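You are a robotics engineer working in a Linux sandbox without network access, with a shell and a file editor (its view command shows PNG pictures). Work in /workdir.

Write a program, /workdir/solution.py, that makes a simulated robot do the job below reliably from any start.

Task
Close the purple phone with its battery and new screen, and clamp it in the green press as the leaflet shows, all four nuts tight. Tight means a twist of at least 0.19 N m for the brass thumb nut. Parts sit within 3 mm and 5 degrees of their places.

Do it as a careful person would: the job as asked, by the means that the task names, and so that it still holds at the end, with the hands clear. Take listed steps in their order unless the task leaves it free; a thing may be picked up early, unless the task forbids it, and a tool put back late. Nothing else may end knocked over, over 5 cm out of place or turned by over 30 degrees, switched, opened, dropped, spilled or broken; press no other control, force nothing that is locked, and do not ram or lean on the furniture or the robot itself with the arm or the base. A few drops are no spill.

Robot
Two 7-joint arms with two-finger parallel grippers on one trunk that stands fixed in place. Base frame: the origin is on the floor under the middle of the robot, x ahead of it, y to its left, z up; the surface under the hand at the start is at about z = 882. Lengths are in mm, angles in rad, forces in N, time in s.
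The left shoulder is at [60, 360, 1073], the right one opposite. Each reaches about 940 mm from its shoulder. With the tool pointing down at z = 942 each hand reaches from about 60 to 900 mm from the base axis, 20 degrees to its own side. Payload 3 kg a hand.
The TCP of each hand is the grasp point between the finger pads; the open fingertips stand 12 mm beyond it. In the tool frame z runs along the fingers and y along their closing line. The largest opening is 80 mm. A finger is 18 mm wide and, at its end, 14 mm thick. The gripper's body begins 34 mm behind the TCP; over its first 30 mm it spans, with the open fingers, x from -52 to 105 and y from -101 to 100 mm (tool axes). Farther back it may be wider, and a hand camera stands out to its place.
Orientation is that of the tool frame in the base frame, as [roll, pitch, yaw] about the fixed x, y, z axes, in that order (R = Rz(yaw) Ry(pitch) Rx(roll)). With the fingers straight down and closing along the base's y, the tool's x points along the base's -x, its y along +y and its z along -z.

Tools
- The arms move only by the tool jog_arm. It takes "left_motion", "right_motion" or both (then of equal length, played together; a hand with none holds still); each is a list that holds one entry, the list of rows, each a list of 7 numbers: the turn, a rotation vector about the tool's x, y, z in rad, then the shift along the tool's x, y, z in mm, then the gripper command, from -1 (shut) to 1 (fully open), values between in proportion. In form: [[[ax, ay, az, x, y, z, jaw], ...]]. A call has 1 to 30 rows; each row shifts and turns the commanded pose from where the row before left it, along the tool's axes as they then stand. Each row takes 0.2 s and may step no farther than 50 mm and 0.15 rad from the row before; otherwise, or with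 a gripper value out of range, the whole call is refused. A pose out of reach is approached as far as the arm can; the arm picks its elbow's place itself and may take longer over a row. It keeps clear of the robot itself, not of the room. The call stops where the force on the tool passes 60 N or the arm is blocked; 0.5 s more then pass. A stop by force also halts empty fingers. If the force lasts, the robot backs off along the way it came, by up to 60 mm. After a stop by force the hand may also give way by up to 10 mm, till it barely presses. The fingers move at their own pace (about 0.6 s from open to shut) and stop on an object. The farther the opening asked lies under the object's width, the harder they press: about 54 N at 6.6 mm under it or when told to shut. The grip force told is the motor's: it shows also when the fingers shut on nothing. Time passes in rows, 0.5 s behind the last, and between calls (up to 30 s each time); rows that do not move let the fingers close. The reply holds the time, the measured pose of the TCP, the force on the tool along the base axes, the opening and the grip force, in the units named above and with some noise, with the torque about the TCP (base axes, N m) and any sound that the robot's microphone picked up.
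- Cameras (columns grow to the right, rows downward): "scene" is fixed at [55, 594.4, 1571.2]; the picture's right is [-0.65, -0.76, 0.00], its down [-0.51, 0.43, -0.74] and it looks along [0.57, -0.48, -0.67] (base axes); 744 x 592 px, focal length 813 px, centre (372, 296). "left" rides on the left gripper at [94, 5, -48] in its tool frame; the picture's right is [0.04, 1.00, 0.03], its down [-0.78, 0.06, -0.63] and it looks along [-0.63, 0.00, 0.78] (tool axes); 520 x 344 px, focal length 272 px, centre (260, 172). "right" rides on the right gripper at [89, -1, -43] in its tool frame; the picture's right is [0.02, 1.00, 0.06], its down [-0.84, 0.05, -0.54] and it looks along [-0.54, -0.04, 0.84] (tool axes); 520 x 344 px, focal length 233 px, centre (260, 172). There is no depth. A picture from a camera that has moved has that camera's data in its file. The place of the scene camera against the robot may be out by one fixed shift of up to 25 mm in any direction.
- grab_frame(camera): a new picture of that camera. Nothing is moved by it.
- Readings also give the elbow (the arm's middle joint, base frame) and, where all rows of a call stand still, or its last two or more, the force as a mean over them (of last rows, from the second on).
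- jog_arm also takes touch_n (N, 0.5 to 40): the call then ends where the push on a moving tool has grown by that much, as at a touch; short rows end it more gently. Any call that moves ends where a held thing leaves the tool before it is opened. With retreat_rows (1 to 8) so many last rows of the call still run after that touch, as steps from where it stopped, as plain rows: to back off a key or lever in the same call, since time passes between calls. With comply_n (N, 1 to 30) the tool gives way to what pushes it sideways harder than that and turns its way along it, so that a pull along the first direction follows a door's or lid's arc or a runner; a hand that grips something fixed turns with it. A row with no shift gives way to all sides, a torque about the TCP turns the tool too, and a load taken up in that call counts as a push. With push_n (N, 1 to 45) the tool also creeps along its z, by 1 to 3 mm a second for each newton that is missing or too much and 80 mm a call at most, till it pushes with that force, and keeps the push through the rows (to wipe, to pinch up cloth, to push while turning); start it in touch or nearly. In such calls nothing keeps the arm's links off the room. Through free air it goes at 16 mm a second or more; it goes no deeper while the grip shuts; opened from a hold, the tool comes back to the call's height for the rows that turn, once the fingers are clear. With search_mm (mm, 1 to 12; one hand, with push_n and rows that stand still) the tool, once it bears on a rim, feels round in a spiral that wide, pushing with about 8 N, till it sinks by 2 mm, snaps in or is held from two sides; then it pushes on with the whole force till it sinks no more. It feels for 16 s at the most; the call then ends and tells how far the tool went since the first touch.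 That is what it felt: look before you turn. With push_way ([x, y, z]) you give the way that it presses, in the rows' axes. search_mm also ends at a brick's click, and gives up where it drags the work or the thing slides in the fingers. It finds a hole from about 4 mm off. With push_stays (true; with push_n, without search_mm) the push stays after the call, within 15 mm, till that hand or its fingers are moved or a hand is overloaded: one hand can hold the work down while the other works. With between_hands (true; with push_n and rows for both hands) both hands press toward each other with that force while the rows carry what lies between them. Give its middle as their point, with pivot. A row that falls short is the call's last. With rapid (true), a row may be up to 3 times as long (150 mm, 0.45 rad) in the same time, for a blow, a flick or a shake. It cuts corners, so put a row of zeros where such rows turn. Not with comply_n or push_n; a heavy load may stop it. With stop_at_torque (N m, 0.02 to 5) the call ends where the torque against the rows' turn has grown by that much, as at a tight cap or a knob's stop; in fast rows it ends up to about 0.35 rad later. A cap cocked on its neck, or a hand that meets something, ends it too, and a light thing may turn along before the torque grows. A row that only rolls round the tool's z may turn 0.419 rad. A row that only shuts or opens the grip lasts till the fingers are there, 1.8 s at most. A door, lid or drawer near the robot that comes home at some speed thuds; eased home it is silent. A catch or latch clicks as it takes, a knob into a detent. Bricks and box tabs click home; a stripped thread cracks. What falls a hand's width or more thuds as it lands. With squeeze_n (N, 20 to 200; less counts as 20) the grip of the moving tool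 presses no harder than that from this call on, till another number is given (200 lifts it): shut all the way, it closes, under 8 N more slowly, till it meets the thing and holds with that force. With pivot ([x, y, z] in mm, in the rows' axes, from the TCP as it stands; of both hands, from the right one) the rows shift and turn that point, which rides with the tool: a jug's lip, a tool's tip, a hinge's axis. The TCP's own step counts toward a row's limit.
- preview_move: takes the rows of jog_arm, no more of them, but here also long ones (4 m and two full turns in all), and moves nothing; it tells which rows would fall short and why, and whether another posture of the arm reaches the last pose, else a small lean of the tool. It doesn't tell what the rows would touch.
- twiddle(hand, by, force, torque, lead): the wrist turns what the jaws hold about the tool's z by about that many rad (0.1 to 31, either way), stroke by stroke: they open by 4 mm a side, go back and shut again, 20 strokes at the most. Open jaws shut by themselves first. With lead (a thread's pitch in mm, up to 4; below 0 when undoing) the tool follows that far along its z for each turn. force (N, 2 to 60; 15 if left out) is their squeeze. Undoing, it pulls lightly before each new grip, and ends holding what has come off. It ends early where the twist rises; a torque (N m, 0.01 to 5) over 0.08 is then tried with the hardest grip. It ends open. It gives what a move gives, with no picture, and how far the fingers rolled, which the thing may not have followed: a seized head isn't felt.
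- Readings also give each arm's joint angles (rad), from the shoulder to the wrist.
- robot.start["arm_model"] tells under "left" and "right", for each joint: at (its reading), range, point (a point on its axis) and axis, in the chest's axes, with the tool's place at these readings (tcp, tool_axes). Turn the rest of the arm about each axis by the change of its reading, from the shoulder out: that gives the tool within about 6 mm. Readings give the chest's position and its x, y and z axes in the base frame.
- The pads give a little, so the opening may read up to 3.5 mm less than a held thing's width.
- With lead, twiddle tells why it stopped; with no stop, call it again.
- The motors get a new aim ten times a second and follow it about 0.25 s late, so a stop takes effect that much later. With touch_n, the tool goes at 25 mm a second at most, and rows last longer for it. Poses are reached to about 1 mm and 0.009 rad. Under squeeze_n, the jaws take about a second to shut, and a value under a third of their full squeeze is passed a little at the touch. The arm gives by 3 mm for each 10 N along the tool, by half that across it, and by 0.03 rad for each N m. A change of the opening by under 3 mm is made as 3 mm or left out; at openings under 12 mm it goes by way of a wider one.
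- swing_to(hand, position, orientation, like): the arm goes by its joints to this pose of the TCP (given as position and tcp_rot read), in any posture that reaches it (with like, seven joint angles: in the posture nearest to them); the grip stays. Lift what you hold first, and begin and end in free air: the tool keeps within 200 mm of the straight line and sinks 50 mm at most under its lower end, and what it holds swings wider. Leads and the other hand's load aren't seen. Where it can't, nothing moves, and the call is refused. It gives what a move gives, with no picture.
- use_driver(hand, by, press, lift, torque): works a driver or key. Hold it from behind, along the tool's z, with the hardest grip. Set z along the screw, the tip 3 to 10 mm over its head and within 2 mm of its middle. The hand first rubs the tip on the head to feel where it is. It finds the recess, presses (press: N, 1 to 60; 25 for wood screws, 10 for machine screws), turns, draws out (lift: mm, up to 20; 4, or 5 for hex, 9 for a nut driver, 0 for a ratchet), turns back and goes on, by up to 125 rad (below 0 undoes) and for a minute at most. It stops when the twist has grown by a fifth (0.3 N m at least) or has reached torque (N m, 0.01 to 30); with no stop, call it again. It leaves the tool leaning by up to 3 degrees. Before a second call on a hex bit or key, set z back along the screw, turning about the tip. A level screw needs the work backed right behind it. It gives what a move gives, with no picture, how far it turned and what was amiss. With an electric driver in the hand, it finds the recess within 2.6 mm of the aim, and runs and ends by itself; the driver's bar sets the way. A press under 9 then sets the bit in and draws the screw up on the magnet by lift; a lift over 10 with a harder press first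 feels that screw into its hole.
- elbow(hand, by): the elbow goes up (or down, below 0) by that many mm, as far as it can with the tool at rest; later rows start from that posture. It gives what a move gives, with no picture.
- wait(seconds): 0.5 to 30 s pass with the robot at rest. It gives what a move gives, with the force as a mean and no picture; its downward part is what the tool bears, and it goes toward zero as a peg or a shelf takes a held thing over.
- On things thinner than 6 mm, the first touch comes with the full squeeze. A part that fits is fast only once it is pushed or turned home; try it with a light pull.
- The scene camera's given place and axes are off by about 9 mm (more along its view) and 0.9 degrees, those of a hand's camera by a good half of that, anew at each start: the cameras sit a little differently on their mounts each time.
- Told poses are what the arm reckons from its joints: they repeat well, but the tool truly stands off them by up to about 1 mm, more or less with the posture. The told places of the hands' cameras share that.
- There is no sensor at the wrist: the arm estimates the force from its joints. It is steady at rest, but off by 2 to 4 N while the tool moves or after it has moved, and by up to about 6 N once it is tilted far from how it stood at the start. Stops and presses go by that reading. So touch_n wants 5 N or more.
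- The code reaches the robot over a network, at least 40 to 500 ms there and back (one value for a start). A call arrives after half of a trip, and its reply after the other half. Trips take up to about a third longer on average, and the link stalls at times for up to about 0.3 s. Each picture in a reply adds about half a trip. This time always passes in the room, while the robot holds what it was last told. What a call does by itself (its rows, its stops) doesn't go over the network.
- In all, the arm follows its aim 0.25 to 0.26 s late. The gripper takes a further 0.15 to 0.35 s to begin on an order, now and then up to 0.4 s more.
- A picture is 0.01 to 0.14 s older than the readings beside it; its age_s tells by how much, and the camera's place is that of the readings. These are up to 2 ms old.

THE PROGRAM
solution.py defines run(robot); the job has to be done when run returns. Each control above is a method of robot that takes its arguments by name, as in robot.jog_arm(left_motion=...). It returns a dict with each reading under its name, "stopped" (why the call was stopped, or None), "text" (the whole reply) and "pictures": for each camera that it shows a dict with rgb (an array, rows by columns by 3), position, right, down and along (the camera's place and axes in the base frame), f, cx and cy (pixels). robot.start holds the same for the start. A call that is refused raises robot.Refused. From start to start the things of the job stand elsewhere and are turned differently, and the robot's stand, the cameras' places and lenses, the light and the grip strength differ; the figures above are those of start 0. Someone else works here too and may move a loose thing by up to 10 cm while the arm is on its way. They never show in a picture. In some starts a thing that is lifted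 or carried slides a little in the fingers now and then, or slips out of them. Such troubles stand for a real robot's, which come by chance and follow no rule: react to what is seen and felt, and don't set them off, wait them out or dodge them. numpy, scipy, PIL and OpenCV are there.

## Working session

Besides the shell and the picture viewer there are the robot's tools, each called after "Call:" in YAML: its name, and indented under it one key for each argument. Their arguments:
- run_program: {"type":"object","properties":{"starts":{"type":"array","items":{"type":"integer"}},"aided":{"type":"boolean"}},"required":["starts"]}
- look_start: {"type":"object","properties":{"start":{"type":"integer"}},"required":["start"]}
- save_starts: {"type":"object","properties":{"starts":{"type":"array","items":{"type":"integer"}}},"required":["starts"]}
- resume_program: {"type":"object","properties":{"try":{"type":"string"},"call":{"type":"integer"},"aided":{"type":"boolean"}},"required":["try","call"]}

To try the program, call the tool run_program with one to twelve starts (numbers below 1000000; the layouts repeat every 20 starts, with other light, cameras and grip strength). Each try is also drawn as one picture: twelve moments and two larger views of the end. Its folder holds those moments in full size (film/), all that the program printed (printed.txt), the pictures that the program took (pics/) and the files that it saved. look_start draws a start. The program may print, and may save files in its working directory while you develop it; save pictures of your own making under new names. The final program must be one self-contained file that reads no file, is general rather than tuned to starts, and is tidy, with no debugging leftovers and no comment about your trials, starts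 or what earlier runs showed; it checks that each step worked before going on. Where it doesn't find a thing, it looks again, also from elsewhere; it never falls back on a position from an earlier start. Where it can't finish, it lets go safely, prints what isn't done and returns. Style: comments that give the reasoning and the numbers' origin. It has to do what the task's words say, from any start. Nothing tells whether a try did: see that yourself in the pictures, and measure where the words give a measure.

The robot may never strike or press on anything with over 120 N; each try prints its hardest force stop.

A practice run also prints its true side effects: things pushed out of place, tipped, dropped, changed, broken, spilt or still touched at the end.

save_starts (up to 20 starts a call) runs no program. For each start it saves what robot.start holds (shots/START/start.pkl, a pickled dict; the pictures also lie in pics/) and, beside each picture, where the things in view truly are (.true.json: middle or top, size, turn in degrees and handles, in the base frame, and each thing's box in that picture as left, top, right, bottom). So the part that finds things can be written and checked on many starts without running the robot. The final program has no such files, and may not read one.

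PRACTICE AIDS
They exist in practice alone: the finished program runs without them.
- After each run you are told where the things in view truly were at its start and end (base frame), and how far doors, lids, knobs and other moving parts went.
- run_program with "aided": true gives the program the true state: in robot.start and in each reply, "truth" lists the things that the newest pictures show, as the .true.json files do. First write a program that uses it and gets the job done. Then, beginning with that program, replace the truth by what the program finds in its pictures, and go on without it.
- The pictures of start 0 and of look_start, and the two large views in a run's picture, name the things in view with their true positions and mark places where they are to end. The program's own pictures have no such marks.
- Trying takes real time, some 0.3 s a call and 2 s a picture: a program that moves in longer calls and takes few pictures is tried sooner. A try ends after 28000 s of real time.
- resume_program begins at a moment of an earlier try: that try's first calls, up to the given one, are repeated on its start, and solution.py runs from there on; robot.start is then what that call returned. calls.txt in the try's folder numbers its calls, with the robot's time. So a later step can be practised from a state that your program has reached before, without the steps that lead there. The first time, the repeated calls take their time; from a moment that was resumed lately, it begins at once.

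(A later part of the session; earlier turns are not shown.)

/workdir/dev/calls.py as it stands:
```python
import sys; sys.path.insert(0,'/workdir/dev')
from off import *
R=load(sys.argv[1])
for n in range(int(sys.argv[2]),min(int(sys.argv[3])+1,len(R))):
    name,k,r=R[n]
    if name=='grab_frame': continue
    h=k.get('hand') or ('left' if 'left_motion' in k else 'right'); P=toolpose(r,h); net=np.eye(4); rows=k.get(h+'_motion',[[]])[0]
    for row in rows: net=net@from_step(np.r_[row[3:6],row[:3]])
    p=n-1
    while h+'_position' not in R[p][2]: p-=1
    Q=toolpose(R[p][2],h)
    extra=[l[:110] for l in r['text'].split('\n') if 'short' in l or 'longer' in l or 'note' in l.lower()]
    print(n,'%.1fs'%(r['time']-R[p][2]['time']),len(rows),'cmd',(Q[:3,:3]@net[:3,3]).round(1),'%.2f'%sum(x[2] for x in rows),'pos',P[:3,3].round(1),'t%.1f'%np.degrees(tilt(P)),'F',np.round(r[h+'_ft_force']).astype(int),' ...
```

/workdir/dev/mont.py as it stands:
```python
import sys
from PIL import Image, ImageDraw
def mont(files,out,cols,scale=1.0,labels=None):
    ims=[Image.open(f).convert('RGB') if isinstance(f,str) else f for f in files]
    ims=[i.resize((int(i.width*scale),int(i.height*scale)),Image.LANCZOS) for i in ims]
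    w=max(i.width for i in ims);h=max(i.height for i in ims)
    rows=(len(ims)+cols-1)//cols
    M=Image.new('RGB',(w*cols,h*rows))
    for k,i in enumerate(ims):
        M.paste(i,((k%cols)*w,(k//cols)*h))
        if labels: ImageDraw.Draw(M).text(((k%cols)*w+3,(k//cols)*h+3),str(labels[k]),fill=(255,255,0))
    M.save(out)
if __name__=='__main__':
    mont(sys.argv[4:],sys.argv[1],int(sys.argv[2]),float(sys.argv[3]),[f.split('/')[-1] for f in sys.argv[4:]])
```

```bash
cd /workdir && cat dev/off.py && grep -n "NUT\|TROUBLE" runs/019_start127/log.txt | head -30; python dev/calls.py 019_start127 300 360 j | cut -c1-190
```

```text
"""offline helpers"""
import glob,pickle,sys,json,time
sys.path.insert(0,'/workdir/dev')
from mont import mont
from PIL import Image, ImageDraw
for _f in sorted(glob.glob('/workdir/src/[1-8]*.py')): exec(compile(open(_f).read(),_f,'exec'))
np.set_printoptions(precision=2,suppress=True,linewidth=220)
def note(*a,**k): pass
def toolpose(st,h):
    T=np.eye(4);T[:3,3]=st[h+'_position'];T[:3,:3]=Rotation.from_euler('xyz',st[h+'_tcp_rot']).as_matrix();return T
def mkshot(p,eye,h): return Shot(p,eye,toolpose(p['state'],h),p['state'][h+'_gripper_width'])
def tpose(t): return shift(*t['centre'][:2],t['foot_top_z'][0])@turn(z=np.radians(t['yaw']))
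MODELS=dict(press=PRESS,pad=PAD,phone=PHONE,battery=BATTERY,screen=SCREEN,plate=PLATE,spacer=SPACER,nut=NUT)
def truth(s):
    T={}
    for s in(s%20,s%20+20):
      for c in ['scene','left','right']:
        for t in json.load(open(f'/workdir/shots/{s}/pics/000_{c}.true.json'))['things']:
            if 'yaw' in t and t['name'].split()[-1] in MODELS and not any(u['name']==t['name'] and np.linalg.norm(np.subtract(u['centre'],t['centre']))<6 for u in T.values()): T[len(T)]=t
    return list(T.values())
def truescene(s):
    sc=Scene();T=truth(s);sc.things=[Thing(MODELS[t['name'].split()[-1]],tpose(t)) for t in T]
    sc.scale=[t for t in T if t['name'].endswith('press')][0]['size'][0]/176;return sc
def draw(sc,things,shot,k=2,crop=False):
    im=Image.fromarray(np.clip(shot.rgb*150,0,255).astype(np.uint8)).resize((shot.rgb.shape[1]*k,shot.rgb.shape[0]*k),Image.BICUBIC);d=ImageDraw.Draw(im);A=[]
    for t in things:
        l,a,m=sc._match_edges(t,shot,2)
        for p,e in zip((shot.pixels(outward(t.pose,l))+.5)*k-.5,m):
            d.rectangle([p[0],p[1],p[0]+1,p[1]+1],fill=(0,255,0) if abs(e)<.5 else (255,255,0) if abs(e)<1 else (255,0,255));A.append(p)
    if crop and A: A=np.array(A);im=im.crop((*(A.min(0)-25),*(A.max(0)+25)))
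    return im.rotate(180)
def load(run):
    f=open(glob.glob(f'/workdir/runs/{run}')[0]+'/rec.pkl','rb');R=[]
    while 1:
        try:R.append(pickle.load(f))
        except EOFError:break
    for r in R:
        for p in (r[2].get('pictures') or {}).values(): p['rgb']=cv2.imdecode(np.frombuffer(p['rgb'],np.uint8),1)
    return R
from replay import snapshots
def restore(R,e,after=False):
    sc=Scene();sc.scale,sc.bench,sc.back=e['scale'],e['bench'],e['back']
    for n,p,l in e['things']: t=Thing(MODELS[n.split()[-1]],p);t.loose=l;sc.things.append(t)
    th=Thing(MODELS[e['name'].split()[-1]],e['after' if after else 'before']);sc.things.append(th);eye=Eye();shots=[]
    for n,told,tool,op,err,grey in e['shots']:
        eye.error,eye.grey=err,grey;sh=Shot(list(R[n][2]['pictures'].values())[0],eye,tool,op);sh.told=told;shots.append(sh)
    return sc,th,shots
def ortho(sh,pose,L,W,z,k=6):
    g=np.stack(np.meshgrid(np.arange(-L/2,L/2,1/k),np.arange(W/2,-W/2,-1/k),[z]),-1)[:,:,0]
    return Image.fromarray(np.clip(sample(sh.rgb,sh.pixels(outward(pose,g)))*150,0,255).astype(np.uint8))
K=np.array([1,1,1,1e3,1e3,1e3])
298:204 296 TROUBLE the left arm did not get where it was sent (stopped in row 14 (left hand): the held thing left the tool; the commanded pose is now the measured one)
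430:304 449 NUT 0
439:327 499 NUT 1
448:352 559 TROUBLE the nut is not between the fingers
300 0.8s 1 cmd [ 0.   0.  -2.5] 0.00 pos [472.3 134.1 955.9] t0.1 F [-6  3  1] Tz -0.01 w 27.0 [ 0.2 -0.1  0.3  2.5  0.   0.7 -3.4]
301 1.6s 1 cmd [ 0. -0.  0.] 0.00 pos [472.3 134.1 955.9] t0.1 F [-2  0  1] Tz 0.0 w 35.1 [ 0.2 -0.1  0.3  2.5  0.   0.7 -3.4]
302 0.9s 2 cmd [-0.  -0.  32.4] 0.00 pos [472.3 133.9 987.5] t0.1 F [-3  0  2] Tz -0.04 w 35.1 [ 0.2 -0.1  0.3  2.4  0.   0.8 -3.4]
303 6.2s 28 cmd [-87.5 -32.8  32. ] -3.74 pos [ 385.6  100.5 1019.7] t0.1 F [-2  1  0] Tz 0.03 w 79.8 [-0.1 -0.5  0.8  2.6  0.4  1.   0.3]
305 2.3s 7 cmd [-55.7  49.6 -27.2] -0.82 pos [329.5 150.4 992.8] t0.3 F [-2 -1  1] Tz -0.18 w 39.9 [-0.1 -0.7  0.8  2.8  0.6  1.   0.9]
307 2.6s 9 cmd [ -1.   -0.9 -35.2] -0.00 pos [328.7 149.  957.6] t0.3 F [-4  2  2] Tz -0.07 w 35.7 [-0.1 -0.7  0.9  2.8  0.6  0.9  0.9]
308 1.3s 1 cmd [-0. -0. -0.] 0.00 pos [328.6 149.2 957.7] t0.3 F [-4  2  2] Tz -0.09 w 27.0 [-0.1 -0.7  0.9  2.8  0.6  0.9  0.9]
309 3.0s 12 cmd [ 0.  -0.  -0.9] 4.72 pos [330.3 150.  956.9] t0.4 F [5 3 2] Tz 0.01 w 26.7 [ 0.7 -0.5 -0.1  2.9 -0.1  0.7 -3.3]
310 2.0s 1 cmd [0. 0. 0.] -0.00 pos [330.4 150.  956.9] t0.4 F [-1  0  1] Tz -0.02 w 35.4 [ 0.7 -0.5 -0.1  2.9 -0.1  0.7 -3.3]
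311 3.2s 13 cmd [-1.1 -0.3 -0.2] -4.71 pos [328.4 149.3 955.8] t0.3 F [-2 -1  0] Tz -0.11 w 35.4 [-0.1 -0.6  0.9  2.8  0.6  0.9  0.9]
312 1.6s 1 cmd [-0. -0. -0.] 0.00 pos [328.1 149.  956. ] t0.2 F [-3 -1 -1] Tz -0.08 w 26.7 [-0.1 -0.6  0.9  2.8  0.6  0.9  0.9]
313 3.0s 12 cmd [ 0.   0.  -0.9] 4.70 pos [330.2 150.3 955. ] t0.2 F [4 4 0] Tz -0.08 w 25.5 [ 0.7 -0.5 -0.1  2.9 -0.1  0.7 -3.3]
314 1.6s 1 cmd [-0.  0. -0.] -0.00 pos [330.2 150.3 955.1] t0.2 F [-2  1  0] Tz -0.09 w 35.4 [ 0.7 -0.5 -0.1  2.9 -0.1  0.7 -3.3]
315 3.2s 13 cmd [-1.  -0.5  0.3] -4.71 pos [326.5 148.7 954.8] t0.3 F [-2  0  1] Tz -0.01 w 35.4 [-0.1 -0.6  0.8  2.8  0.6  0.9  0.9]
316 1.6s 1 cmd [ 0. -0. -0.] 0.00 pos [327.  148.  954.9] t0.3 F [ 1 -3  1] Tz -0.04 w 25.5 [-0.1 -0.6  0.8  2.8  0.6  0.9  0.9]
317 2.9s 12 cmd [-0.   0.  -0.9] 4.72 pos [329.2 145.  954.1] t0.6 F [  7 -14   1] Tz -0.04 w 25.5 [ 0.8 -0.4 -0.1  2.9 -0.1  0.7 -3.3]
318 1.6s 1 cmd [-0.  0. -0.] 0.00 pos [329.2 145.  954.1] t0.5 F [-2  0  0] Tz -0.03 w 35.4 [ 0.8 -0.4 -0.1  2.9 -0.1  0.7 -3.3]
319 3.2s 13 cmd [-0.3  2.7  0.3] -4.71 pos [326.3 151.4 954.6] t0.4 F [-1  1  2] Tz -0.12 w 35.4 [-0.1 -0.6  0.8  2.8  0.6  0.8  0.9]
320 1.4s 1 cmd [-0.  0.  0.] 0.00 pos [328.1 149.2 955.3] t0.2 F [ 5 -6  2] Tz -0.07 w 27.0 [-0.1 -0.6  0.8  2.8  0.6  0.8  0.9]
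321 3.6s 12 cmd [ 0.   0.  -0.9] 4.71 pos [326.8 148.9 954.4] t0.3 F [-1 -6  1] Tz -0.07 w 26.4 [ 0.8 -0.5 -0.1  2.9 -0.1  0.7 -3.3]
322 1.9s 1 cmd [0. 0. 0.] 0.00 pos [326.8 148.8 954.4] t0.3 F [-2  0  1] Tz -0.06 w 35.4 [ 0.8 -0.5 -0.1  2.9 -0.1  0.7 -3.3]
323 3.2s 13 cmd [ 1.1  0.4 -0.4] -4.71 pos [327.4 151.9 953. ] t0.2 F [-1  0  3] Tz -0.1 w 35.4 [-0.1 -0.6  0.8  2.8  0.6  0.8  0.9]
324 1.4s 1 cmd [-0.  0.  0.] 0.00 pos [328.3 150.1 953.2] t0.1 F [ 0 -6  4] Tz -0.01 w 26.1 [-0.1 -0.6  0.8  2.8  0.6  0.8  0.9]
325 3.0s 12 cmd [ 0.   0.  -0.9] 4.70 pos [326.9 149.5 952.3] t0.1 F [-6 -6  2] Tz 0.01 w 25.5 [ 0.8 -0.5 -0.1  2.9 -0.1  0.7 -3.3]
326 1.6s 1 cmd [-0. -0.  0.] -0.00 pos [326.9 149.5 952.3] t0.1 F [-2  0  0] Tz -0.01 w 35.4 [ 0.8 -0.5 -0.1  2.9 -0.1  0.7 -3.3]
327 1.0s 2 cmd [ 0.   0.1 35.4] -0.00 pos [327.5 152.3 987.6] t0.1 F [-2  0  1] Tz -0.02 w 35.4 [ 0.8 -0.5 -0.1  2.8 -0.1  0.8 -3.3]
328 6.5s 30 cmd [117.5 -90.1   4.3] -4.16 pos [444.5  61.1 989.5] t0.3 F [-1  1  1] Tz -0.1 w 35.4 [ 0.2 -0.1  0.4  2.4  0.   0.8  0.8]
329 1.6s 5 cmd [ 15.6 -12.1   0.5] -0.55 pos [460.   49.3 989.8] t0.4 F [-3  2  1] Tz -0.01 w 35.4 [ 0.2 -0.   0.5  2.3  0.   0.9  1.4]
331 2.4s 8 cmd [ -0.4   0.1 -32.6] 0.00 pos [460.1  49.5 957. ] t0.5 F [-2  0  1] Tz -0.04 w 35.4 [ 0.2  0.   0.5  2.3 -0.   0.8  1.4]
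332 1.3s 1 cmd [ 0. -0. -0.] 0.00 pos [460.3  49.3 956.9] t0.3 F [-2 -1  1] Tz -0.09 w 26.4 [ 0.2  0.   0.5  2.3 -0.   0.8  1.4]
333 3.5s 12 cmd [-0.   0.  -0.9] 4.71 pos [461.   50.3 955.9] t0.1 F [1 3 2] Tz 0.0 w 25.5 [ 0.1  0.   0.6  2.3 -0.   0.8 -3.3]
334 1.2s 1 cmd [-0.  0.  0.] 0.00 pos [460.1  49.2 956.2] t0.2 F [-1  0  2] Tz -0.01 w 35.4 [ 0.1  0.   0.6  2.3 -0.   0.8 -3.3]
335 3.2s 13 cmd [-0.2 -0.   0.3] -4.70 pos [459.3  48.9 956.3] t0.4 F [-2  0  0] Tz -0.04 w 35.4 [ 0.3  0.   0.4  2.3 -0.   0.8  1.4]
336 1.6s 1 cmd [ 0. -0. -0.] -0.00 pos [459.8  48.8 956.3] t0.4 F [-2  0  0] Tz -0.05 w 25.5 [ 0.3  0.   0.4  2.3 -0.   0.8  1.4]
337 2.9s 12 cmd [-0.   0.  -0.9] 4.70 pos [462.1  48.5 955.4] t0.3 F [ 4 -2  1] Tz -0.14 w 25.5 [ 0.2  0.   0.5  2.3 -0.   0.8 -3.3]
338 1.7s 1 cmd [-0.  0. -0.] 0.00 pos [462.2  48.5 955.4] t0.3 F [-3  0  1] Tz -0.15 w 35.4 [ 0.2  0.1  0.5  2.3 -0.   0.8 -3.3]
339 3.2s 13 cmd [-1.4  0.4  0.2] -4.70 pos [458.3  49.6 955.3] t0.4 F [-2  0  0] Tz -0.12 w 35.4 [ 0.3  0.   0.4  2.3 -0.   0.8  1.4]
340 1.5s 1 cmd [0. 0. 0.] 0.00 pos [459.2  48.7 955.2] t0.3 F [ 0 -2  1] Tz -0.06 w 25.5 [ 0.3  0.   0.4  2.3 -0.   0.8  1.4]
341 3.0s 12 cmd [ 0.   0.  -0.9] 4.70 pos [461.4  46.6 954.4] t0.3 F [ 8 -9  0] Tz -0.09 w 25.5 [ 0.2  0.1  0.5  2.3 -0.   0.7 -3.3]
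342 1.6s 1 cmd [ 0. -0.  0.] 0.00 pos [461.4  46.5 954.5] t0.3 F [-2  0  0] Tz -0.07 w 35.4 [ 0.2  0.1  0.5  2.3 -0.   0.7 -3.3]
343 3.2s 13 cmd [-1.   1.6  0.2] -4.71 pos [457.6  51.5 954.3] t0.3 F [-2 -1  1] Tz -0.05 w 35.4 [ 0.3  0.   0.4  2.4 -0.   0.8  1.4]
344 1.4s 1 cmd [0. 0. 0.] 0.00 pos [459.9  48.9 954.4] t0.2 F [  8 -10   0] Tz 0.02 w 25.5 [ 0.3  0.   0.4  2.3 -0.   0.8  1.4]
345 3.2s 12 cmd [ 0.   0.  -0.9] 4.71 pos [460.9  48.7 953.4] t0.2 F [ 9 -6  2] Tz 0.15 w 25.5 [ 0.2  0.   0.5  2.3 -0.   0.7 -3.3]
346 1.3s 1 cmd [ 0. -0. -0.] -0.00 pos [461.   48.7 953.4] t0.2 F [-2  1  2] Tz -0.02 w 35.4 [ 0.2  0.1  0.5  2.3 -0.   0.7 -3.3]
347 3.2s 13 cmd [-0.7  0.3  0.3] -4.72 pos [456.   51.  953.6] t0.5 F [-2  0  1] Tz 0.01 w 35.4 [ 0.3  0.   0.3  2.4 -0.   0.8  1.4]
348 1.6s 1 cmd [0. 0. 0.] -0.00 pos [459.7  48.6 953.6] t0.5 F [  8 -10   3] Tz 0.06 w 26.1 [ 0.3  0.   0.3  2.3 -0.   0.8  1.4]
349 3.9s 12 cmd [ 0.   0.  -0.9] 4.72 pos [460.9  44.  955.2] t0.7 F [ 0 -7  0] Tz 0.16 w 0.3 [ 0.2  0.1  0.4  2.3 -0.   0.7 -3. ]
350 2.5s 1 cmd [ 0. -0.  0.] 0.00 pos [460.9  43.8 955.2] t0.8 F [-2  0  1] Tz 0.05 w 35.1 [ 0.2  0.1  0.4  2.3 -0.   0.7 -3. ]
351 2.3s 9 cmd [-1.1  5.3 -2.1] -3.15 pos [451.4  59.2 953.1] t1.0 F [-25  25   9] Tz -1.01 w 33.9 [ 0.3  0.   0.4  2.4 -0.   0.8  0.1]
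352 2.2s 1 cmd [ 0. -0. -0.] 0.00 pos [459.1  52.1 953. ] t0.2 F [-1  0  0] Tz 0.08 w 0.0 [ 0.3  0.   0.4  2.4 -0.   0.8  0.2]
353 5.6s 1 cmd [ 0. -0. -0.] 0.00 pos [461.2  54.9 953.2] t0.3 F [3 7 0] Tz 0.06 w 30.9 [ 0.3  0.   0.3  2.4 -0.   0.8  0.2]
354 1.0s 2 cmd [ 0.  -0.2 35.2] 0.00 pos [456.2  53.5 979.5] t0.6 F [ -6   1 -18] Tz 0.01 w 31.2 [ 0.3 -0.   0.4  2.3  0.   0.8  0.2]
355 0.9s 2 cmd [ 0.  -0.   8.8] 0.00 pos [455.3  54.1 987.2] t0.9 F [ -8   3 -18] Tz -0.19 w 30.9 [ 0.3 -0.   0.4  2.3  0.   0.9  0.1]
356 3.0s 12 cmd [-74.  395.7 218. ] -0.51 pos [ 381.   449.8 1210.4] t0.7 F [-2  1 -1] Tz -0.03 w 35.1 [-0.1 -0.7 -0.2  2.4 -0.1  1.5 -0.2]
357 1.1s 0 cmd [0. 0. 0.] 0.00 pos [ 381.   449.7 1210.5] t0.6 F [-2  0  0] Tz -0.02 w 35.1 [-0.3 -0.7 -0.   2.4  0.   1.5 -0.3]
```

```bash
cd /workdir && for r in 019_start135 019_start122; do echo == $r; grep -n "NUT\|TROUBLE\|  nut \|  press\|twist" runs/$r/log.txt | sed -n '/NUT 0/,$p' | cut -d: -f2- | cut -c1-150 | head -48; done; grep -c "torque grew" runs/019*/log.txt
```

```text
== 019_start135
313 519 NUT 0
316 528   nut 0.81 [-0.3 -0.4 -0.0] <379.2 45.6 927.2 h-47.1 t0.2> TRUE 380 46 927 h-69 t0
337 576 NUT 1
340 584   nut 0.84 [0.6 -0.8 -0.0] <479.9 -73.9 927.1 h-67.6 t0.2> TRUE 480 -73 927 h-135 t0
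361 632 NUT 2
364 642   nut 0.91 [-0.2 0.1 -0.0] <353.7 -30.3 926.9 h-40.2 t0.2> TRUE 354 -29 927 h28 t0
385 691 NUT 3
388 699   nut 0.61 [1.1 0.8 0.0] <506.7 2.3 927.4 h-62.4 t0.2> TRUE 507 3 927 h50 t0
409 748 NUT 0
411 754   nut 0.81 [-0.7 -0.4 -0.0] <380.0 45.3 922.8 h39.8 t0.2> TRUE 381 46 922 h18 t0
417 776 NUT 1
419 780   nut 0.72 [1.0 0.3 0.0] <481.1 -73.0 922.7 h21.5 t0.2> TRUE 481 -72 922 h-45 t0
425 799 NUT 2
427 804   nut 0.89 [-1.6 0.3 -0.0] <353.5 -29.3 922.5 h35.9 t0.2> TRUE 355 -29 923 h104 t0
433 824 NUT 3
435 828   nut 0.78 [1.1 -0.9 -0.0] <506.6 1.6 923.1 h26.7 t0.2> TRUE 507 3 922 h139 t0
441 849 NUT 0
443 855   nut 0.83 [-0.4 0.5 0.0] <380.2 45.5 922.4 h-86.5 t0.2> TRUE 380 46 922 h-108 t0
449 878   twist 0.61 5.25 TRUE 383 47 922 h126 t0
450 879 NUT 1
452 883   nut 0.12 [-2.9 -4.7 -0.0] <477.4 -77.9 922.3 h-104.3 t0.2> TRUE 464 -85 922 h-180 t0
452 883 TROUBLE a nut is not to be seen on its stud
455 890   press True 0.03 [-0.0 0.0 0.0 -0.0 0.0 -0.0] <430.3 -13.7 873.7 h-19.0 t0.2> TRUE 424 -19 873 h-28 t0
455 890 NUT 2
457 897   nut 0.09 [5.0 -0.9 0.0] <359.2 -30.7 922.1 h-89.9 t0.2> TRUE 346 -23 922 h-31 t0
457 897 TROUBLE a nut is not to be seen on its stud
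460 905   press True 0.00 [-0.0 0.0 0.0 -0.0 0.0 -0.0] <430.3 -13.7 873.7 h-19.0 t0.2> TRUE 424 -19 873 h-28 t0
460 905 NUT 3
462 911   nut 0.14 [1.0 2.9 0.0] <507.2 5.0 922.7 h-98.9 t0.2> TRUE 501 -15 922 h5 t0
462 911 TROUBLE a nut is not to be seen on its stud
465 919   press True 0.17 [-0.0 0.0 0.0 -0.0 0.0 -0.0] <430.3 -13.6 873.7 h-19.0 t0.2> TRUE 424 -19 873 h-28 t0
465 919 NUT 1
467 925   nut 0.16 [-1.0 -8.3 -0.0] <479.2 -81.5 922.3 h-104.3 t0.2> TRUE 464 -85 922 h-180 t0
467 925 TROUBLE a nut is not to be seen on its stud
470 932   press True 0.20 [0.1 -0.1 -0.0 0.0 0.0 -0.2] <430.4 -13.8 873.7 h-19.0 t0.2> TRUE 424 -19 873 h-28 t0
470 932 NUT 2
472 939   nut 0.14 [4.4 -1.6 0.0] <358.7 -31.4 922.1 h-89.9 t0.2> TRUE 346 -23 922 h-31 t0
472 939 TROUBLE a nut is not to be seen on its stud
475 947   press True 0.17 [0.0 -0.0 -0.0 0.0 0.0 0.0] <430.4 -13.8 873.7 h-19.0 t0.2> TRUE 424 -19 873 h-28 t0
475 947 NUT 3
477 954   nut 0.11 [0.8 2.4 0.0] <507.1 4.3 922.7 h-99.0 t0.2> TRUE 501 -15 922 h5 t0
477 954 TROUBLE a nut is not to be seen on its stud
== 019_start122
279 432 NUT 0
281 435   nut 0.97 [0.4 1.3 0.0] <514.7 203.6 927.1 h148.7 t0.3> TRUE 514 202 927 h-99 t0
302 480 NUT 1
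305 488   nut 0.83 [0.0 -0.1 -0.0] <645.6 105.3 926.9 h144.2 t0.3> TRUE 645 103 927 h76 t0
326 534 NUT 2
329 542   nut 0.88 [1.0 1.5 0.0] <506.9 121.6 926.7 h139.2 t0.3> TRUE 506 120 927 h-153 t0
350 588 NUT 3
353 596   nut 0.86 [0.9 -0.5 -0.0] <656.3 189.8 927.2 h152.1 t0.3> TRUE 656 188 927 h-6 t0
374 642 NUT 0
376 647   nut 0.80 [1.5 1.3 0.0] <518.1 205.9 922.5 h-120.9 t0.3> TRUE 517 206 923 h-8 t0
382 665 NUT 1
384 669   nut 0.88 [-0.8 -2.0 -0.0] <648.1 105.7 922.3 h-125.5 t0.3> TRUE 647 105 923 h167 t0
390 688 NUT 2
392 692   nut 0.92 [0.8 1.9 0.0] <509.2 122.4 922.2 h-130.2 t0.3> TRUE 508 122 923 h-62 t0
398 710 NUT 3
400 715   nut 0.92 [1.5 -0.2 0.0] <659.2 190.8 922.7 h-118.5 t0.3> TRUE 658 190 923 h85 t0
406 733 NUT 0
408 739   nut 0.88 [-0.1 1.6 0.0] <519.4 207.2 922.1 h112.9 t0.3> TRUE 519 206 922 h-134 t0
414 761 NUT 1
416 765   nut 0.88 [-0.3 -0.1 -0.0] <649.9 108.8 921.9 h108.7 t0.3> TRUE 649 107 922 h40 t0
422 784 NUT 2
424 787   nut 0.86 [0.9 2.6 0.0] <511.1 126.2 921.8 h104.0 t0.3> TRUE 509 125 922 h172 t0
430 806 NUT 3
432 810   nut 0.91 [1.4 -0.0 0.0] <661.0 194.7 922.3 h115.5 t0.3> TRUE 660 194 922 h-42 t0
438 829 NUT 0
440 832   nut 0.75 [-0.4 2.0 0.0] <521.0 211.6 921.7 h-12.9 t0.3> TRUE 520 211 922 h100 t0
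446 850 NUT 1
448 854   nut 0.89 [-0.5 -1.7 -0.0] <651.2 111.6 921.5 h-17.1 t0.3> TRUE 650 111 922 h-86 t0
454 873 NUT 2
456 877   nut 0.88 [1.7 1.9 0.0] <513.3 128.4 921.3 h-21.7 t0.3> TRUE 512 128 922 h47 t0
462 895 NUT 3
464 899   nut 0.95 [1.4 0.2 0.0] <663.2 197.1 921.9 h-10.3 t0.3> TRUE 662 197 922 h-168 t0
470 919 NUT 0
472 924   nut 0.89 [-0.6 1.6 0.0] <522.9 213.5 921.3 h-139.0 t0.3> TRUE 522 212 922 h-25 t0
478 944 NUT 1
480 948   nut 0.86 [-0.0 -0.4 -0.0] <653.7 114.9 921.1 h-143.2 t0.3> TRUE 653 113 922 h149 t0
486 970 NUT 2
488 974   nut 0.83 [-0.1 1.4 0.0] <513.9 131.1 920.9 h-147.4 t0.3> TRUE 513 129 922 h-79 t0
494 993 NUT 3
496 997   nut 0.88 [-0.6 -0.5 -0.0] <661.8 199.2 921.4 h-136.1 t0.3> TRUE 662 198 922 h66 t0
502 1020   twist 0.16 5.96 TRUE 661 199 921 h-62 t0
503 1021 NUT 0
505 1024   nut 0.78 [-0.2 0.8 0.0] <522.0 214.8 920.9 h95.1 t0.3> TRUE 521 214 921 h-151 t0
510 1032   twist 0.17 6.00 TRUE 521 214 921 h-168 t0
511 1033 NUT 1
513 1035   nut 0.94 [1.0 0.3 0.0] <653.8 116.8 920.7 h91.1 t0.3> TRUE 652 116 921 h23 t0
518 1045   twist 0.52 6.00 TRUE 652 117 921 h5 t0
519 1046 NUT 2
runs/019_start120/log.txt:10
runs/019_start122/log.txt:7
runs/019_start126/log.txt:11
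runs/019_start127/log.txt:0
runs/019_start129/log.txt:7
runs/019_start130/log.txt:10
runs/019_start132/log.txt:5
runs/019_start134/log.txt:7
runs/019_start135/log.txt:1
runs/019_start137/log.txt:6
```

```bash
cd /workdir && cat src/30_vision.py
```

```text
# ------------------------------------------------------------------ seeing

FINGERTIP = 12.0  # beyond the TCP


def hand_solids(opening):
    """Camera, body, cable box and fingers in the tool frame, from the robot's description."""
    boxes = [([95, 0, -60], [22, 22, 24]), ([0, 0, -64], [28, 101, 30]), ([-40, 0, -58], [12, 25, 22])]
    for side in (1, -1):
        boxes.append(([0, side * (opening / 2 + 7), 2], [9.5, 7, 10]))
        boxes.append(([0, side * (opening / 2 + 14), -21], [11, 14, 13]))
    return [(np.array(middle, float), np.array(half, float), 0.0) for middle, half in boxes]


def ramp(value, low, high):
    return np.clip((value - low) / (high - low), 0, 1)


class Eye:
    """What has been learnt about one camera."""

    def __init__(self):
        self.error = np.eye(4)  # its true pose in the frame of its told pose
        self.grey = None  # the colour in which it shows the bench


class Shot:
    """One picture, with colours relative to the bench's, and the hand that took it."""

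    def __init__(self, picture, eye, tool, opening, bias=np.eye(4)):
        self.eye, self.tool, self.opening = eye, tool, opening
        self.told = np.eye(4)
        self.told[:3] = np.stack([picture[key] for key in ("right", "down", "along", "position")], axis=1)
        self.told = bias @ self.told
        self.focal = picture["f"]
        self.centre = np.array([picture["cx"], picture["cy"]]) - 0.5  # pixel 0 spans 0 to 1
        rgb = cv2.GaussianBlur(np.asarray(picture["rgb"], np.float32), (0, 0), 0.6)
        if eye.grey is None:
            eye.grey = self._bench_colour(rgb)
        self.rgb = rgb / eye.grey
        self.sway = np.zeros(6)  # the arm's own error in this posture, while several shots are fitted together
        self._colours = None

    @staticmethod
    def _bench_colour(rgb):
        """Most of a wide view is bench, wall and paper: the commonest hue is grey under this light."""
        pixels = rgb.reshape(-1, 3)[::7] + 1
        pixels = pixels[pixels.sum(1) > np.percentile(pixels.sum(1), 40)]
        hues = pixels / pixels.sum(1, keepdims=True)
        spread = np.linalg.norm(hues - np.median(hues, axis=0), axis=1)
        return np.median(pixels[spread < np.median(spread)], axis=0)

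    @property
    def camera(self):
        return self.told @ self.eye.error @ from_step(self.sway)

    def pixels(self, points):
        seen = inward(self.camera, points)
        return self.centre + self.focal * seen[..., :2] / np.maximum(seen[..., 2:], 1)

    def inside(self, pixels, margin):
        return np.all((pixels > margin) & (pixels < np.array(self.rgb.shape[1::-1]) - 1 - margin), axis=-1)

    def shows(self, points):
        """Which points are in the picture and not behind the hand."""
        seen = self.inside(self.pixels(points), 3)
        seen[seen] = ~hidden_by(hand_solids(self.opening)[1:], inward(self.tool, points[seen]),
                                inward(self.tool, self.camera[:3, 3]), 1.0).any(1)
        return seen

    def colour(self, name):
        """For each pixel, from 0 to 1, how clearly it has the named colour."""
        if self._colours is None:
            red, green, blue = np.moveaxis(self.rgb, -1, 0)
            most, least = self.rgb.max(-1), self.rgb.min(-1)
            size = most + 0.15  # keeps the grain of dark pixels from passing for a hue
            neutral = ramp((most - least) / size, 0.36, 0.22)
            self._colours = {
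                "red": ramp((red - green) / size, 0.3, 0.45) * ramp((green - blue) / size, 0.2, 0.1),
                "yellow": ramp((np.minimum(red, green) - blue) / size, 0.12, 0.24),
                "green": ramp((green - np.maximum(red, 0.92 * blue)) / size, 0.05, 0.13)
                * ramp((green - blue) / size, 0.0, 0.05),
                "blue": ramp((np.minimum(blue, 1.25 * green) - red) / size, 0.15, 0.28)
                * ramp((blue - green) / size, -0.06, 0.0),
                "purple": ramp((np.minimum(1.15 * red, blue) - green) / size, 0.03, 0.12)
                * ramp((blue - green) / size, 0.08, 0.16),
                "dark": ramp(most, 0.7, 0.5) * ramp((most - least) / size, 0.3, 0.18),
                "pale": neutral * ramp(most, 0.55, 0.75),
                "white": ramp(np.log(least + 0.1), np.log(0.3), np.log(2.0)),
            }
        return self._colours[name]


def sample(image, pixels, outside=cv2.BORDER_REPLICATE):
    pixels = np.ascontiguousarray(pixels, np.float32)
    return cv2.remap(image, pixels, None, cv2.INTER_LINEAR, borderMode=outside)


def hidden_by(solids, points, viewpoint, grow):
    """For each point and solid: does the solid's box cut the line from the point to the viewpoint?"""
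    middles = np.array([middle for middle, _, _ in solids])
    halves = np.array([half for _, half, _ in solids]) + grow
    ways = unit(viewpoint - points)[:, None] + 1e-9
    one, other = (middles - halves - points[:, None]) / ways, (middles + halves - points[:, None]) / ways
    enter, leave = np.minimum(one, other).max(-1), np.maximum(one, other).min(-1)
    return (leave > np.maximum(enter, 1.5)) & (enter < np.linalg.norm(viewpoint - points, axis=1)[:, None])


# How far a pose may be off, along and about the thing's own x, y and z.
LYING = np.array([15, 15, 6, 0.002, 0.002, 0.3])
ANYHOW = np.array([15, 15, 15, 0.4, 0.4, 0.4])
STANDING = np.array([0.3, 0.3, 0.02, 0.0001, 0.0001, 0.003])
PUSHED = np.array([8, 8, 0.02, 0.0001, 0.0001, 0.08])
HELD = np.array([1, 1, 0.1, 0.003, 0.02, 0.01])
HELD_ROUND = np.array([0.15, 0.3, 2, 0.0001, 0.0001, 0.0001])
SLID = np.array([5, 0.5, 3, 0.005, 0.2, 0.01])
SWAY = np.array([0.25] * 3 + [0.001] * 3)  # a told tool pose is true to about 1 mm at worst
MOUNT = np.array([5, 5, 12, 0.012, 0.012, 0.012])  # a hand camera's told place; it is worst along the view
# How far an edge is sought (pixels), round by round.
FAR, WIDE, NARROW = (30, 22), (14, 10, 7, 5, 3.5, 2.5, 2), (6, 4, 3, 2, 2)
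LEAFLET_GAP, LEAFLET_LEAN = 15.0, 0.4  # the leaflet leans back from just behind the long mat
TIPPED = 0.2  # a round part that leans more than this cannot be taken along its axis


class Scene:
    """The things found so far, and the means to find and measure them."""

    def __init__(self):
        self.scale, self.scale_doubt = 0.97, 0.05  # until the press is measured
        self.things, self.pedestals = [], []
        self.bench = 880.0  # the height of its top: as the task tells it, until the press is measured
        self.back = shift(x=1000)  # on the far edge of the long mat, with x toward the leaflet

    def solids(self, thing):
        return [(middle * self.scale, half * self.scale, corner * self.scale)
                for middle, half, corner in thing.model.solids]

    def middle(self, thing):
        return outward(thing.pose, UP * thing.model.height * self.scale / 2)

    def leaning(self, thing, lean):
        """The pose that the thing would have, with its middle where it is, if it leant so from level."""
        foot = shift(z=-thing.model.height * self.scale / 2)
        return shift(*self.middle(thing)) @ turn(z=heading(thing.pose)) @ lean @ foot

    def loose(self, model):
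        return [thing for thing in self.things if thing.model is model and thing.loose]

    def missing(self, model):
        return KIT[model] - sum(thing.model is model for thing in self.things)

    def _in_sight(self, thing, shot, points):
        """Which of the thing's points are in the picture, and neither behind the hand nor behind another thing."""
        seen = shot.shows(points)
        for other in self.things:
            if other is not thing and level_distance(other.pose, thing.pose) < 160:
                viewpoint = inward(other.pose, shot.camera[:3, 3])
                seen[seen] = ~hidden_by(self.solids(other), inward(other.pose, points[seen]), viewpoint, 0).any(1)
        return seen

    def _visible_edges(self, thing, shot):
        """The model's edge points that this shot shows, with their tangents, normals and tints."""
        axis, tangent, faces, least, bevel, tint, owner = np.split(thing.model.edges, [3, 6, 9, 10, 11, 14], axis=1)
        viewpoint = shot.camera[:3, 3]
        normal = unit(np.cross(tangent, inward(thing.pose, viewpoint) - axis * self.scale))
        local = (axis + bevel * normal) * self.scale
        keep = np.flatnonzero((normal * faces).sum(1) > least[:, 0])
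        keep = keep[self._in_sight(thing, shot, outward(thing.pose, local[keep]))]
        own = hidden_by(self.solids(thing), local[keep] + 0.6 * normal[keep], inward(thing.pose, viewpoint), 0)
        own[np.arange(len(keep)), owner[keep, 0].astype(int)] = False
        keep = keep[~own.any(1)]
        return local[keep], tangent[keep], normal[keep], tint[keep]

    def _match_edges(self, thing, shot, reach):
        """Seeks each visible edge across its run. Gives its point, the way sought and the miss (NaN: none found)."""
        local, tangent, normal, tint = self._visible_edges(thing, shot)
        if not len(local):
            return local, np.zeros((0, 2)), np.zeros(0)
        pixels, ahead, outside = (shot.pixels(outward(thing.pose, local + d)) for d in (0, tangent, normal))
        along = unit(ahead - pixels)
        across = along[:, ::-1] * [1, -1]
        across *= np.sign((across * (outside - pixels)).sum(1, keepdims=True))
        offsets = np.arange(-reach - 1, reach + 1.1, 0.5)
        line = pixels[:, None] + offsets[:, None] * across[:, None]
        profile = sum(sample(shot.rgb, line + side * along[:, None]) for side in (-1, 0, 1)) / 3
        change = profile[:, :-2] - profile[:, 2:]
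        strength = np.where(tint.any(1)[:, None], (change * tint[:, None]).sum(2), np.linalg.norm(change, axis=2))
        before, here, after = strength[:, :-2], strength[:, 1:-1], strength[:, 2:]
        offsets = offsets[2:-2]
        # Grain makes steps of up to 0.03 of the bench's brightness per pixel.
        merit = here * ((here >= before) & (here > after) & (here > 0.035)) * np.exp(-2 * (offsets / reach) ** 2)
        best = np.arange(len(local)), merit.argmax(1)
        bend = np.minimum(before[best] - 2 * here[best] + after[best], -1e-6)
        miss = offsets[best[1]] + 0.25 * (before[best] - after[best]) / bend
        return local, across, np.where(merit[best] > 0, miss, np.nan)

    def _edge_equations(self, thing, shot, reach):
        """The misses, and how they change with the thing's pose, the camera's pose and the scale."""
        local, across, miss = self._match_edges(thing, shot, reach)
        found = np.isfinite(miss)
        local, across, miss = local[found], across[found], miss[found]
        relative = np.linalg.inv(shot.camera) @ thing.pose
        seen = outward(relative, local)
        slope = np.c_[across, -(across * seen[:, :2]).sum(1) / seen[:, 2]] * shot.focal / seen[:, 2:]
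        own = slope @ relative[:3, :3]
        return miss, np.c_[own, np.cross(local, own)], -np.c_[slope, np.cross(seen, slope)], (own * local).sum(1)

    def fit(self, thing, shots, doubt, reaches=WIDE, calibrate=False):
        """Moves the thing's pose onto the edges in the shots; `calibrate` also fits the camera's mount and the scale.

        Unknowns: the pose (6), the mount (6), the scale (1), and each shot's sway (6 each).
        Returns the share of the visible edges that lie within a pixel of the model.
        """
        eye, first = shots[0].eye, thing.pose
        fixed = 1e-6
        doubts = np.r_[doubt[:5], doubt[5] if thing.model.symmetry else fixed,
                       np.r_[MOUNT, self.scale_doubt] if calibrate else [fixed] * 7,
                       np.tile(SWAY if len(shots) > 1 else [fixed] * 6, len(shots))]
        for reach in reaches:
            rows, misses = [], []
            for index, shot in enumerate(shots):
                miss, by_pose, by_camera, by_scale = self._edge_equations(thing, shot, reach)
                row = np.zeros((len(miss), len(doubts)))
                row[:, :13] = np.c_[by_pose, by_camera, by_scale]
                row[:, 13 + 6 * index:19 + 6 * index] = by_camera
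                rows.append(row * doubts)
                misses.append(miss)
            rows, misses = np.vstack(rows), np.concatenate(misses)
            strain = np.r_[step_between(first, thing.pose), step_between(np.eye(4), eye.error) * calibrate, 0,
                           np.concatenate([shot.sway for shot in shots])] / doubts
            step = np.zeros(len(doubts))
            for spread in np.array([1, 0.5, 0.3, 0.25]) * reach:  # Cauchy weights shed the wrong matches
                weighted = rows.T / (1 + ((misses - rows @ step) / spread) ** 2) ** 2
                step = np.linalg.solve(weighted @ rows + np.eye(len(doubts)), weighted @ misses - strain)
            step *= doubts
            thing.pose = thing.pose @ from_step(step[:6])
            if calibrate:
                eye.error = eye.error @ from_step(step[6:12])
                self.scale *= 1 + step[12]
            for index, shot in enumerate(shots):
                shot.sway = shot.sway + step[13 + 6 * index:19 + 6 * index]
        share = self.edge_share(thing, shots)
        for shot in shots:
            shot.sway = np.zeros(6)
        return share

    def refit(self, thing, shots, share, starts, doubt, reaches=WIDE):
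        """After a poor fit, tries again from other poses and with more freedom. Only a clear gain is kept."""
        if share < 0.75:
            least, best = max(share + 0.15, 0.65), thing.pose
            for thing.pose in starts:
                tried = self.fit(thing, shots, doubt, reaches)
                if tried > least:
                    share, least, best = tried, tried, thing.pose
                    note("  refit", thing.model.name, share, best, level=1)
            thing.pose = best
        return share

    def line_up(self, thing, shot):
        """Finds the thing in this shot alone, and sways the shot's camera until it shows the thing at its pose.

        A wide search from one guess could take the edge of a mat for the thing's. Tells whether it was found.
        """
        def starts():
            yield from (known @ shift(x, y) for x in range(-16, 17, 8) for y in range(-16, 17, 8))
            yield from self.candidates(thing.model, shot, self.bench, 2, [])

        known = thing.pose
        share = self.refit(thing, [shot], self.fit(thing, [shot], LYING), starts(), LYING, WIDE[1:])
        shot.sway = step_between(shot.camera, known @ np.linalg.inv(thing.pose) @ shot.camera) * (share > 0.6)
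        thing.pose = known
        return share > 0.6

    def edge_share(self, thing, shots):
        misses = np.concatenate([self._match_edges(thing, shot, 2)[2] for shot in shots])
        return np.sum(np.abs(misses) < 1) / max(len(misses), 30)

    def belies(self, thing, shot, count, share):
        """Whether the shot ought to show that many of the thing's edge points, and shows less than that share."""
        return len(self._visible_edges(thing, shot)[0]) > count and self.edge_share(thing, [shot]) < share

    def colour_match(self, thing, shot):
        """How well the colours at the thing's pose suit it (1 at best), and the share of it that is in sight."""
        pose = thing.pose if thing.model.symmetry else self.leaning(thing, turn())  # a blob, however it lies
        match, sight = 0.0, []
        for colour, weight, points in thing.model.patches:
            points = outward(pose, points * self.scale)
            seen = self._in_sight(thing, shot, points)
            if seen.any():
                match += weight * sample(shot.colour(colour), shot.pixels(points[seen])[None]).mean()
            if weight > 0:
                sight.append(seen.mean())
        return match, min(sight)

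    def colour_matches(self, thing, shots):
        """The matches, 1 at most, in those shots that have the thing in sight."""
        return [min(match, 1) for match, sight in (self.colour_match(thing, shot) for shot in shots) if sight > 0.4]

    def candidates(self, model, shot, foot, count, others):
        """The likeliest poses at this height, clear of the others: the colour patches are slid over a plan view."""
        cell = np.clip(model.length / 35, 1.5, 3.5)
        camera = shot.camera[:3, 3]
        radius = 1.7 * (camera[2] - foot)  # flatter views than 30 degrees tell too little
        ticks = np.arange(-radius, radius, cell)
        grid = np.stack(np.meshgrid(camera[0] + ticks, camera[1] + ticks, [foot], indexing="ij"), -1)[:, :, 0]
        seen = shot.shows(grid.reshape(-1, 3)).reshape(grid.shape[:2]) & (inward(self.back, grid)[..., 0] < 45)
        if not seen.any():
            return []
        left, top, columns, rows = cv2.boundingRect(seen.astype(np.uint8))
        grid, seen = grid[top:top + rows, left:left + columns], seen[top:top + rows, left:left + columns]
        border = int(np.hypot(model.length + 30, model.width + 30) / 2 / cell) + 4
        headings = np.arange(0, model.symmetry, 0.12) if model.symmetry else [0.0]
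        scores = np.zeros((len(headings), rows, columns), np.float32)
        for colour, weight, points in model.patches:
            points = points[:24 if model.symmetry else None] * self.scale
            layer = sample(shot.colour(colour), shot.pixels(grid + UP * points[0, 2]))
            layer *= weight / len(points)
            layer[~seen] = unseen = layer[seen].mean()
            layer = np.pad(layer, border, constant_values=unseen)
            for score, angle in zip(scores, headings):
                for row, column, _ in np.rint(outward(turn(z=angle), points) / cell).astype(int) + border:
                    score += layer[row:row + rows, column:column + columns]
        best, poses = scores.max(0) * seen * (inward(self.back, grid)[..., 0] < LEAFLET_GAP), []
        while len(poses) < count and best.max() > 0.2:
            row, column = np.unravel_index(best.argmax(), best.shape)
            if self.clearance(grid[row, column][None] + UP * model.height / 2, others) > min(model.width / 4, 8):
                poses.append(shift(*grid[row, column]) @ turn(z=headings[scores[:, row, column].argmax()]))
            best[np.linalg.norm(grid - grid[row, column], axis=-1) < 0.8 * model.width] = 0
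        return poses

    def measure(self, thing, shots, reaches=WIDE):
        """Fits a loose thing. Whether it lies askew or upside down can only be told from several shots."""
        starts = []
        if len(shots) > 1:
            leans = [turn(lean * np.cos(way), lean * np.sin(way)) for way in np.arange(8) * np.pi / 4
                     for lean in ((0.3,) if thing.model.symmetry else (0.7, 1.5))]
            starts = [self.leaning(thing, lean) for lean in [turn()] + leans + [DOWN] * (thing.model is NUT)]
        share = self.fit(thing, shots, LYING if tilt(thing.pose) < 0.03 else ANYHOW, reaches)
        return self.refit(thing, shots, share, starts, ANYHOW)

    def confirm(self, thing, shots, reaches=WIDE):
        """Measures the thing and tells how well its edges and colours show: 0, with its pose unchanged, if not."""
        before = thing.pose
        share = self.measure(thing, shots, reaches)
        match = np.mean(self.colour_matches(thing, shots) or 0)
        note("  confirm", thing.model.name, len(shots), share, match, thing.pose, level=1)
        if share > 0.5 and share * match > (0.4 if tilt(thing.pose) < 1 else 0.25):  # on edge it shows less colour
            return share * match
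        thing.pose = before
        return 0

    def refresh(self, shot):
        """Forgets the loose things that a close shot shows to be gone, and looks in it for those that are missing."""
        for thing in [thing for thing in self.things if thing.loose and level_distance(thing.pose, shot.camera) < 200]:
            match, sight = self.colour_match(thing, shot)
            if sight > 0.9 and match < 0.3 and not self.confirm(thing, [shot]):
                note("  gone", thing.model.name, thing.pose, match, truth=thing)
                self.things.remove(thing)
        for model in KIT:
            self.find(model, shot)

    def find(self, model, shot):
        """Looks for the missing parts of this kind, at the height at which they are laid out."""
        if not self.missing(model):
            return
        foot = self.bench + (0 if model is PRESS else PEDESTAL - 1 if model.symmetry else MAT - 1)
        for pose in self.candidates(model, shot, foot, self.missing(model) + 2, self.things):
            thing = Thing(model, pose)
            if self.missing(model) and self.confirm(thing, [shot], WIDE if model.symmetry else NARROW):
                if self.clearance(self.middle(thing)[None], self.things) > 2:
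                    note("  found", model.name, thing.pose, truth=thing, level=1)
                    self.things.append(thing)

    def find_fallen(self, model, shots):
        """Looks for one part that may lie any way up, from the bare bench to the top of the pressure plate."""
        alike, guesses = [thing for thing in self.things if thing.model is model], []
        for shot in shots:
            viewpoint = shot.camera[:3, 3]
            for height in (3, 18, 33, 48):
                for pose in self.candidates(model, shot, self.bench + height, KIT[model] + 1, []):
                    way = unit(self.middle(Thing(model, pose)) - viewpoint)
                    if all(np.linalg.norm(np.cross(way, self.middle(known) - viewpoint)) > 16 for known in alike):
                        guesses.append(Thing(model, pose))
        # Only at its true height do the shots agree on its place.
        guesses.sort(key=lambda thing: -np.mean(self.colour_matches(thing, shots) + [0]))
        best, least, tried = [], 0, []
        for thing in guesses:
            middle = self.middle(thing)
            if len(tried) < 5 and all(np.linalg.norm(middle - other) > 10 for other in tried):
                tried.append(middle)
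                shots.sort(key=lambda shot: (~shot.shows(middle[None])[0], level_distance(thing.pose, shot.camera)))
                merit = self.confirm(thing, shots[:3])
                note("  fallen", model.name, merit, thing.pose, truth=thing)
                if merit > least and self.clearance(self.middle(thing)[None], alike) > 2:
                    best, least = [thing], merit
        self.things += best

    def leave_pedestal(self, thing):
        """Notes the pedestal that a flat part is first taken from."""
        model = PEDESTALS.get(thing.model)
        known = [pedestal for pedestal in self.pedestals if pedestal.model is model]
        if model and len(known) < sum(other.model is thing.model and not other.loose for other in self.things):
            self.pedestals.append(Thing(model, shift(*thing.pose[:3, 3]) @ turn(z=heading(thing.pose))))

    def find_back(self, press, shots):
        """Finds the far edge of the long mat: the longest straight run of blue that ends away from the press."""
        grid = outward(press.pose, np.moveaxis(np.mgrid[100:450:2, -550:300:2, 5:6], 0, -1)[:, :, 0])
        points = []
        for shot in shots:
            seen = shot.shows(grid.reshape(-1, 3)).reshape(grid.shape[:2])
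            blue = sample(shot.colour("blue"), shot.pixels(grid)) > 0.5
            points.append(grid[:-1][blue[:-1] & ~blue[1:] & seen[1:]])
        points, most = np.vstack(points), 75  # 150 mm at least
        for angle in heading(press.pose) + np.arange(-0.5, 0.5, 0.01):
            counts, bounds = np.histogram(inward(turn(z=angle), points)[:, 0], np.arange(0, 1200, 2))
            counts = np.convolve(counts, np.ones(3), "same")
            if counts.max() > most:
                most, self.back = counts.max(), turn(z=angle) @ shift(x=bounds[counts.argmax()] + 1)
        note("back", self.back, most, inward(self.back, press.pose[:3, 3]))

    def clearance(self, points, things):
        """The least distance of the points from these things, which count as reaching down to the bench."""
        least = np.inf
        for thing in things:
            local = inward(thing.pose, points)
            local = local[np.linalg.norm(local, axis=1) < thing.model.length * 0.7 + 30]
            for middle, half, corner in self.solids(thing) if len(local) else ():
                beside = rounded_distance(local[:, :2] - middle[:2], half[:2], corner)
                least = min(least, np.maximum(beside, local[:, 2] - middle[2] - half[2]).min())
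        return least

    def room(self, points):
        """The least distance of the points from the leaflet."""
        local = inward(self.back, points) - [LEAFLET_GAP, 0, self.bench]
        return (local @ [-np.cos(LEAFLET_LEAN), 0, np.sin(LEAFLET_LEAN)]).min()
```

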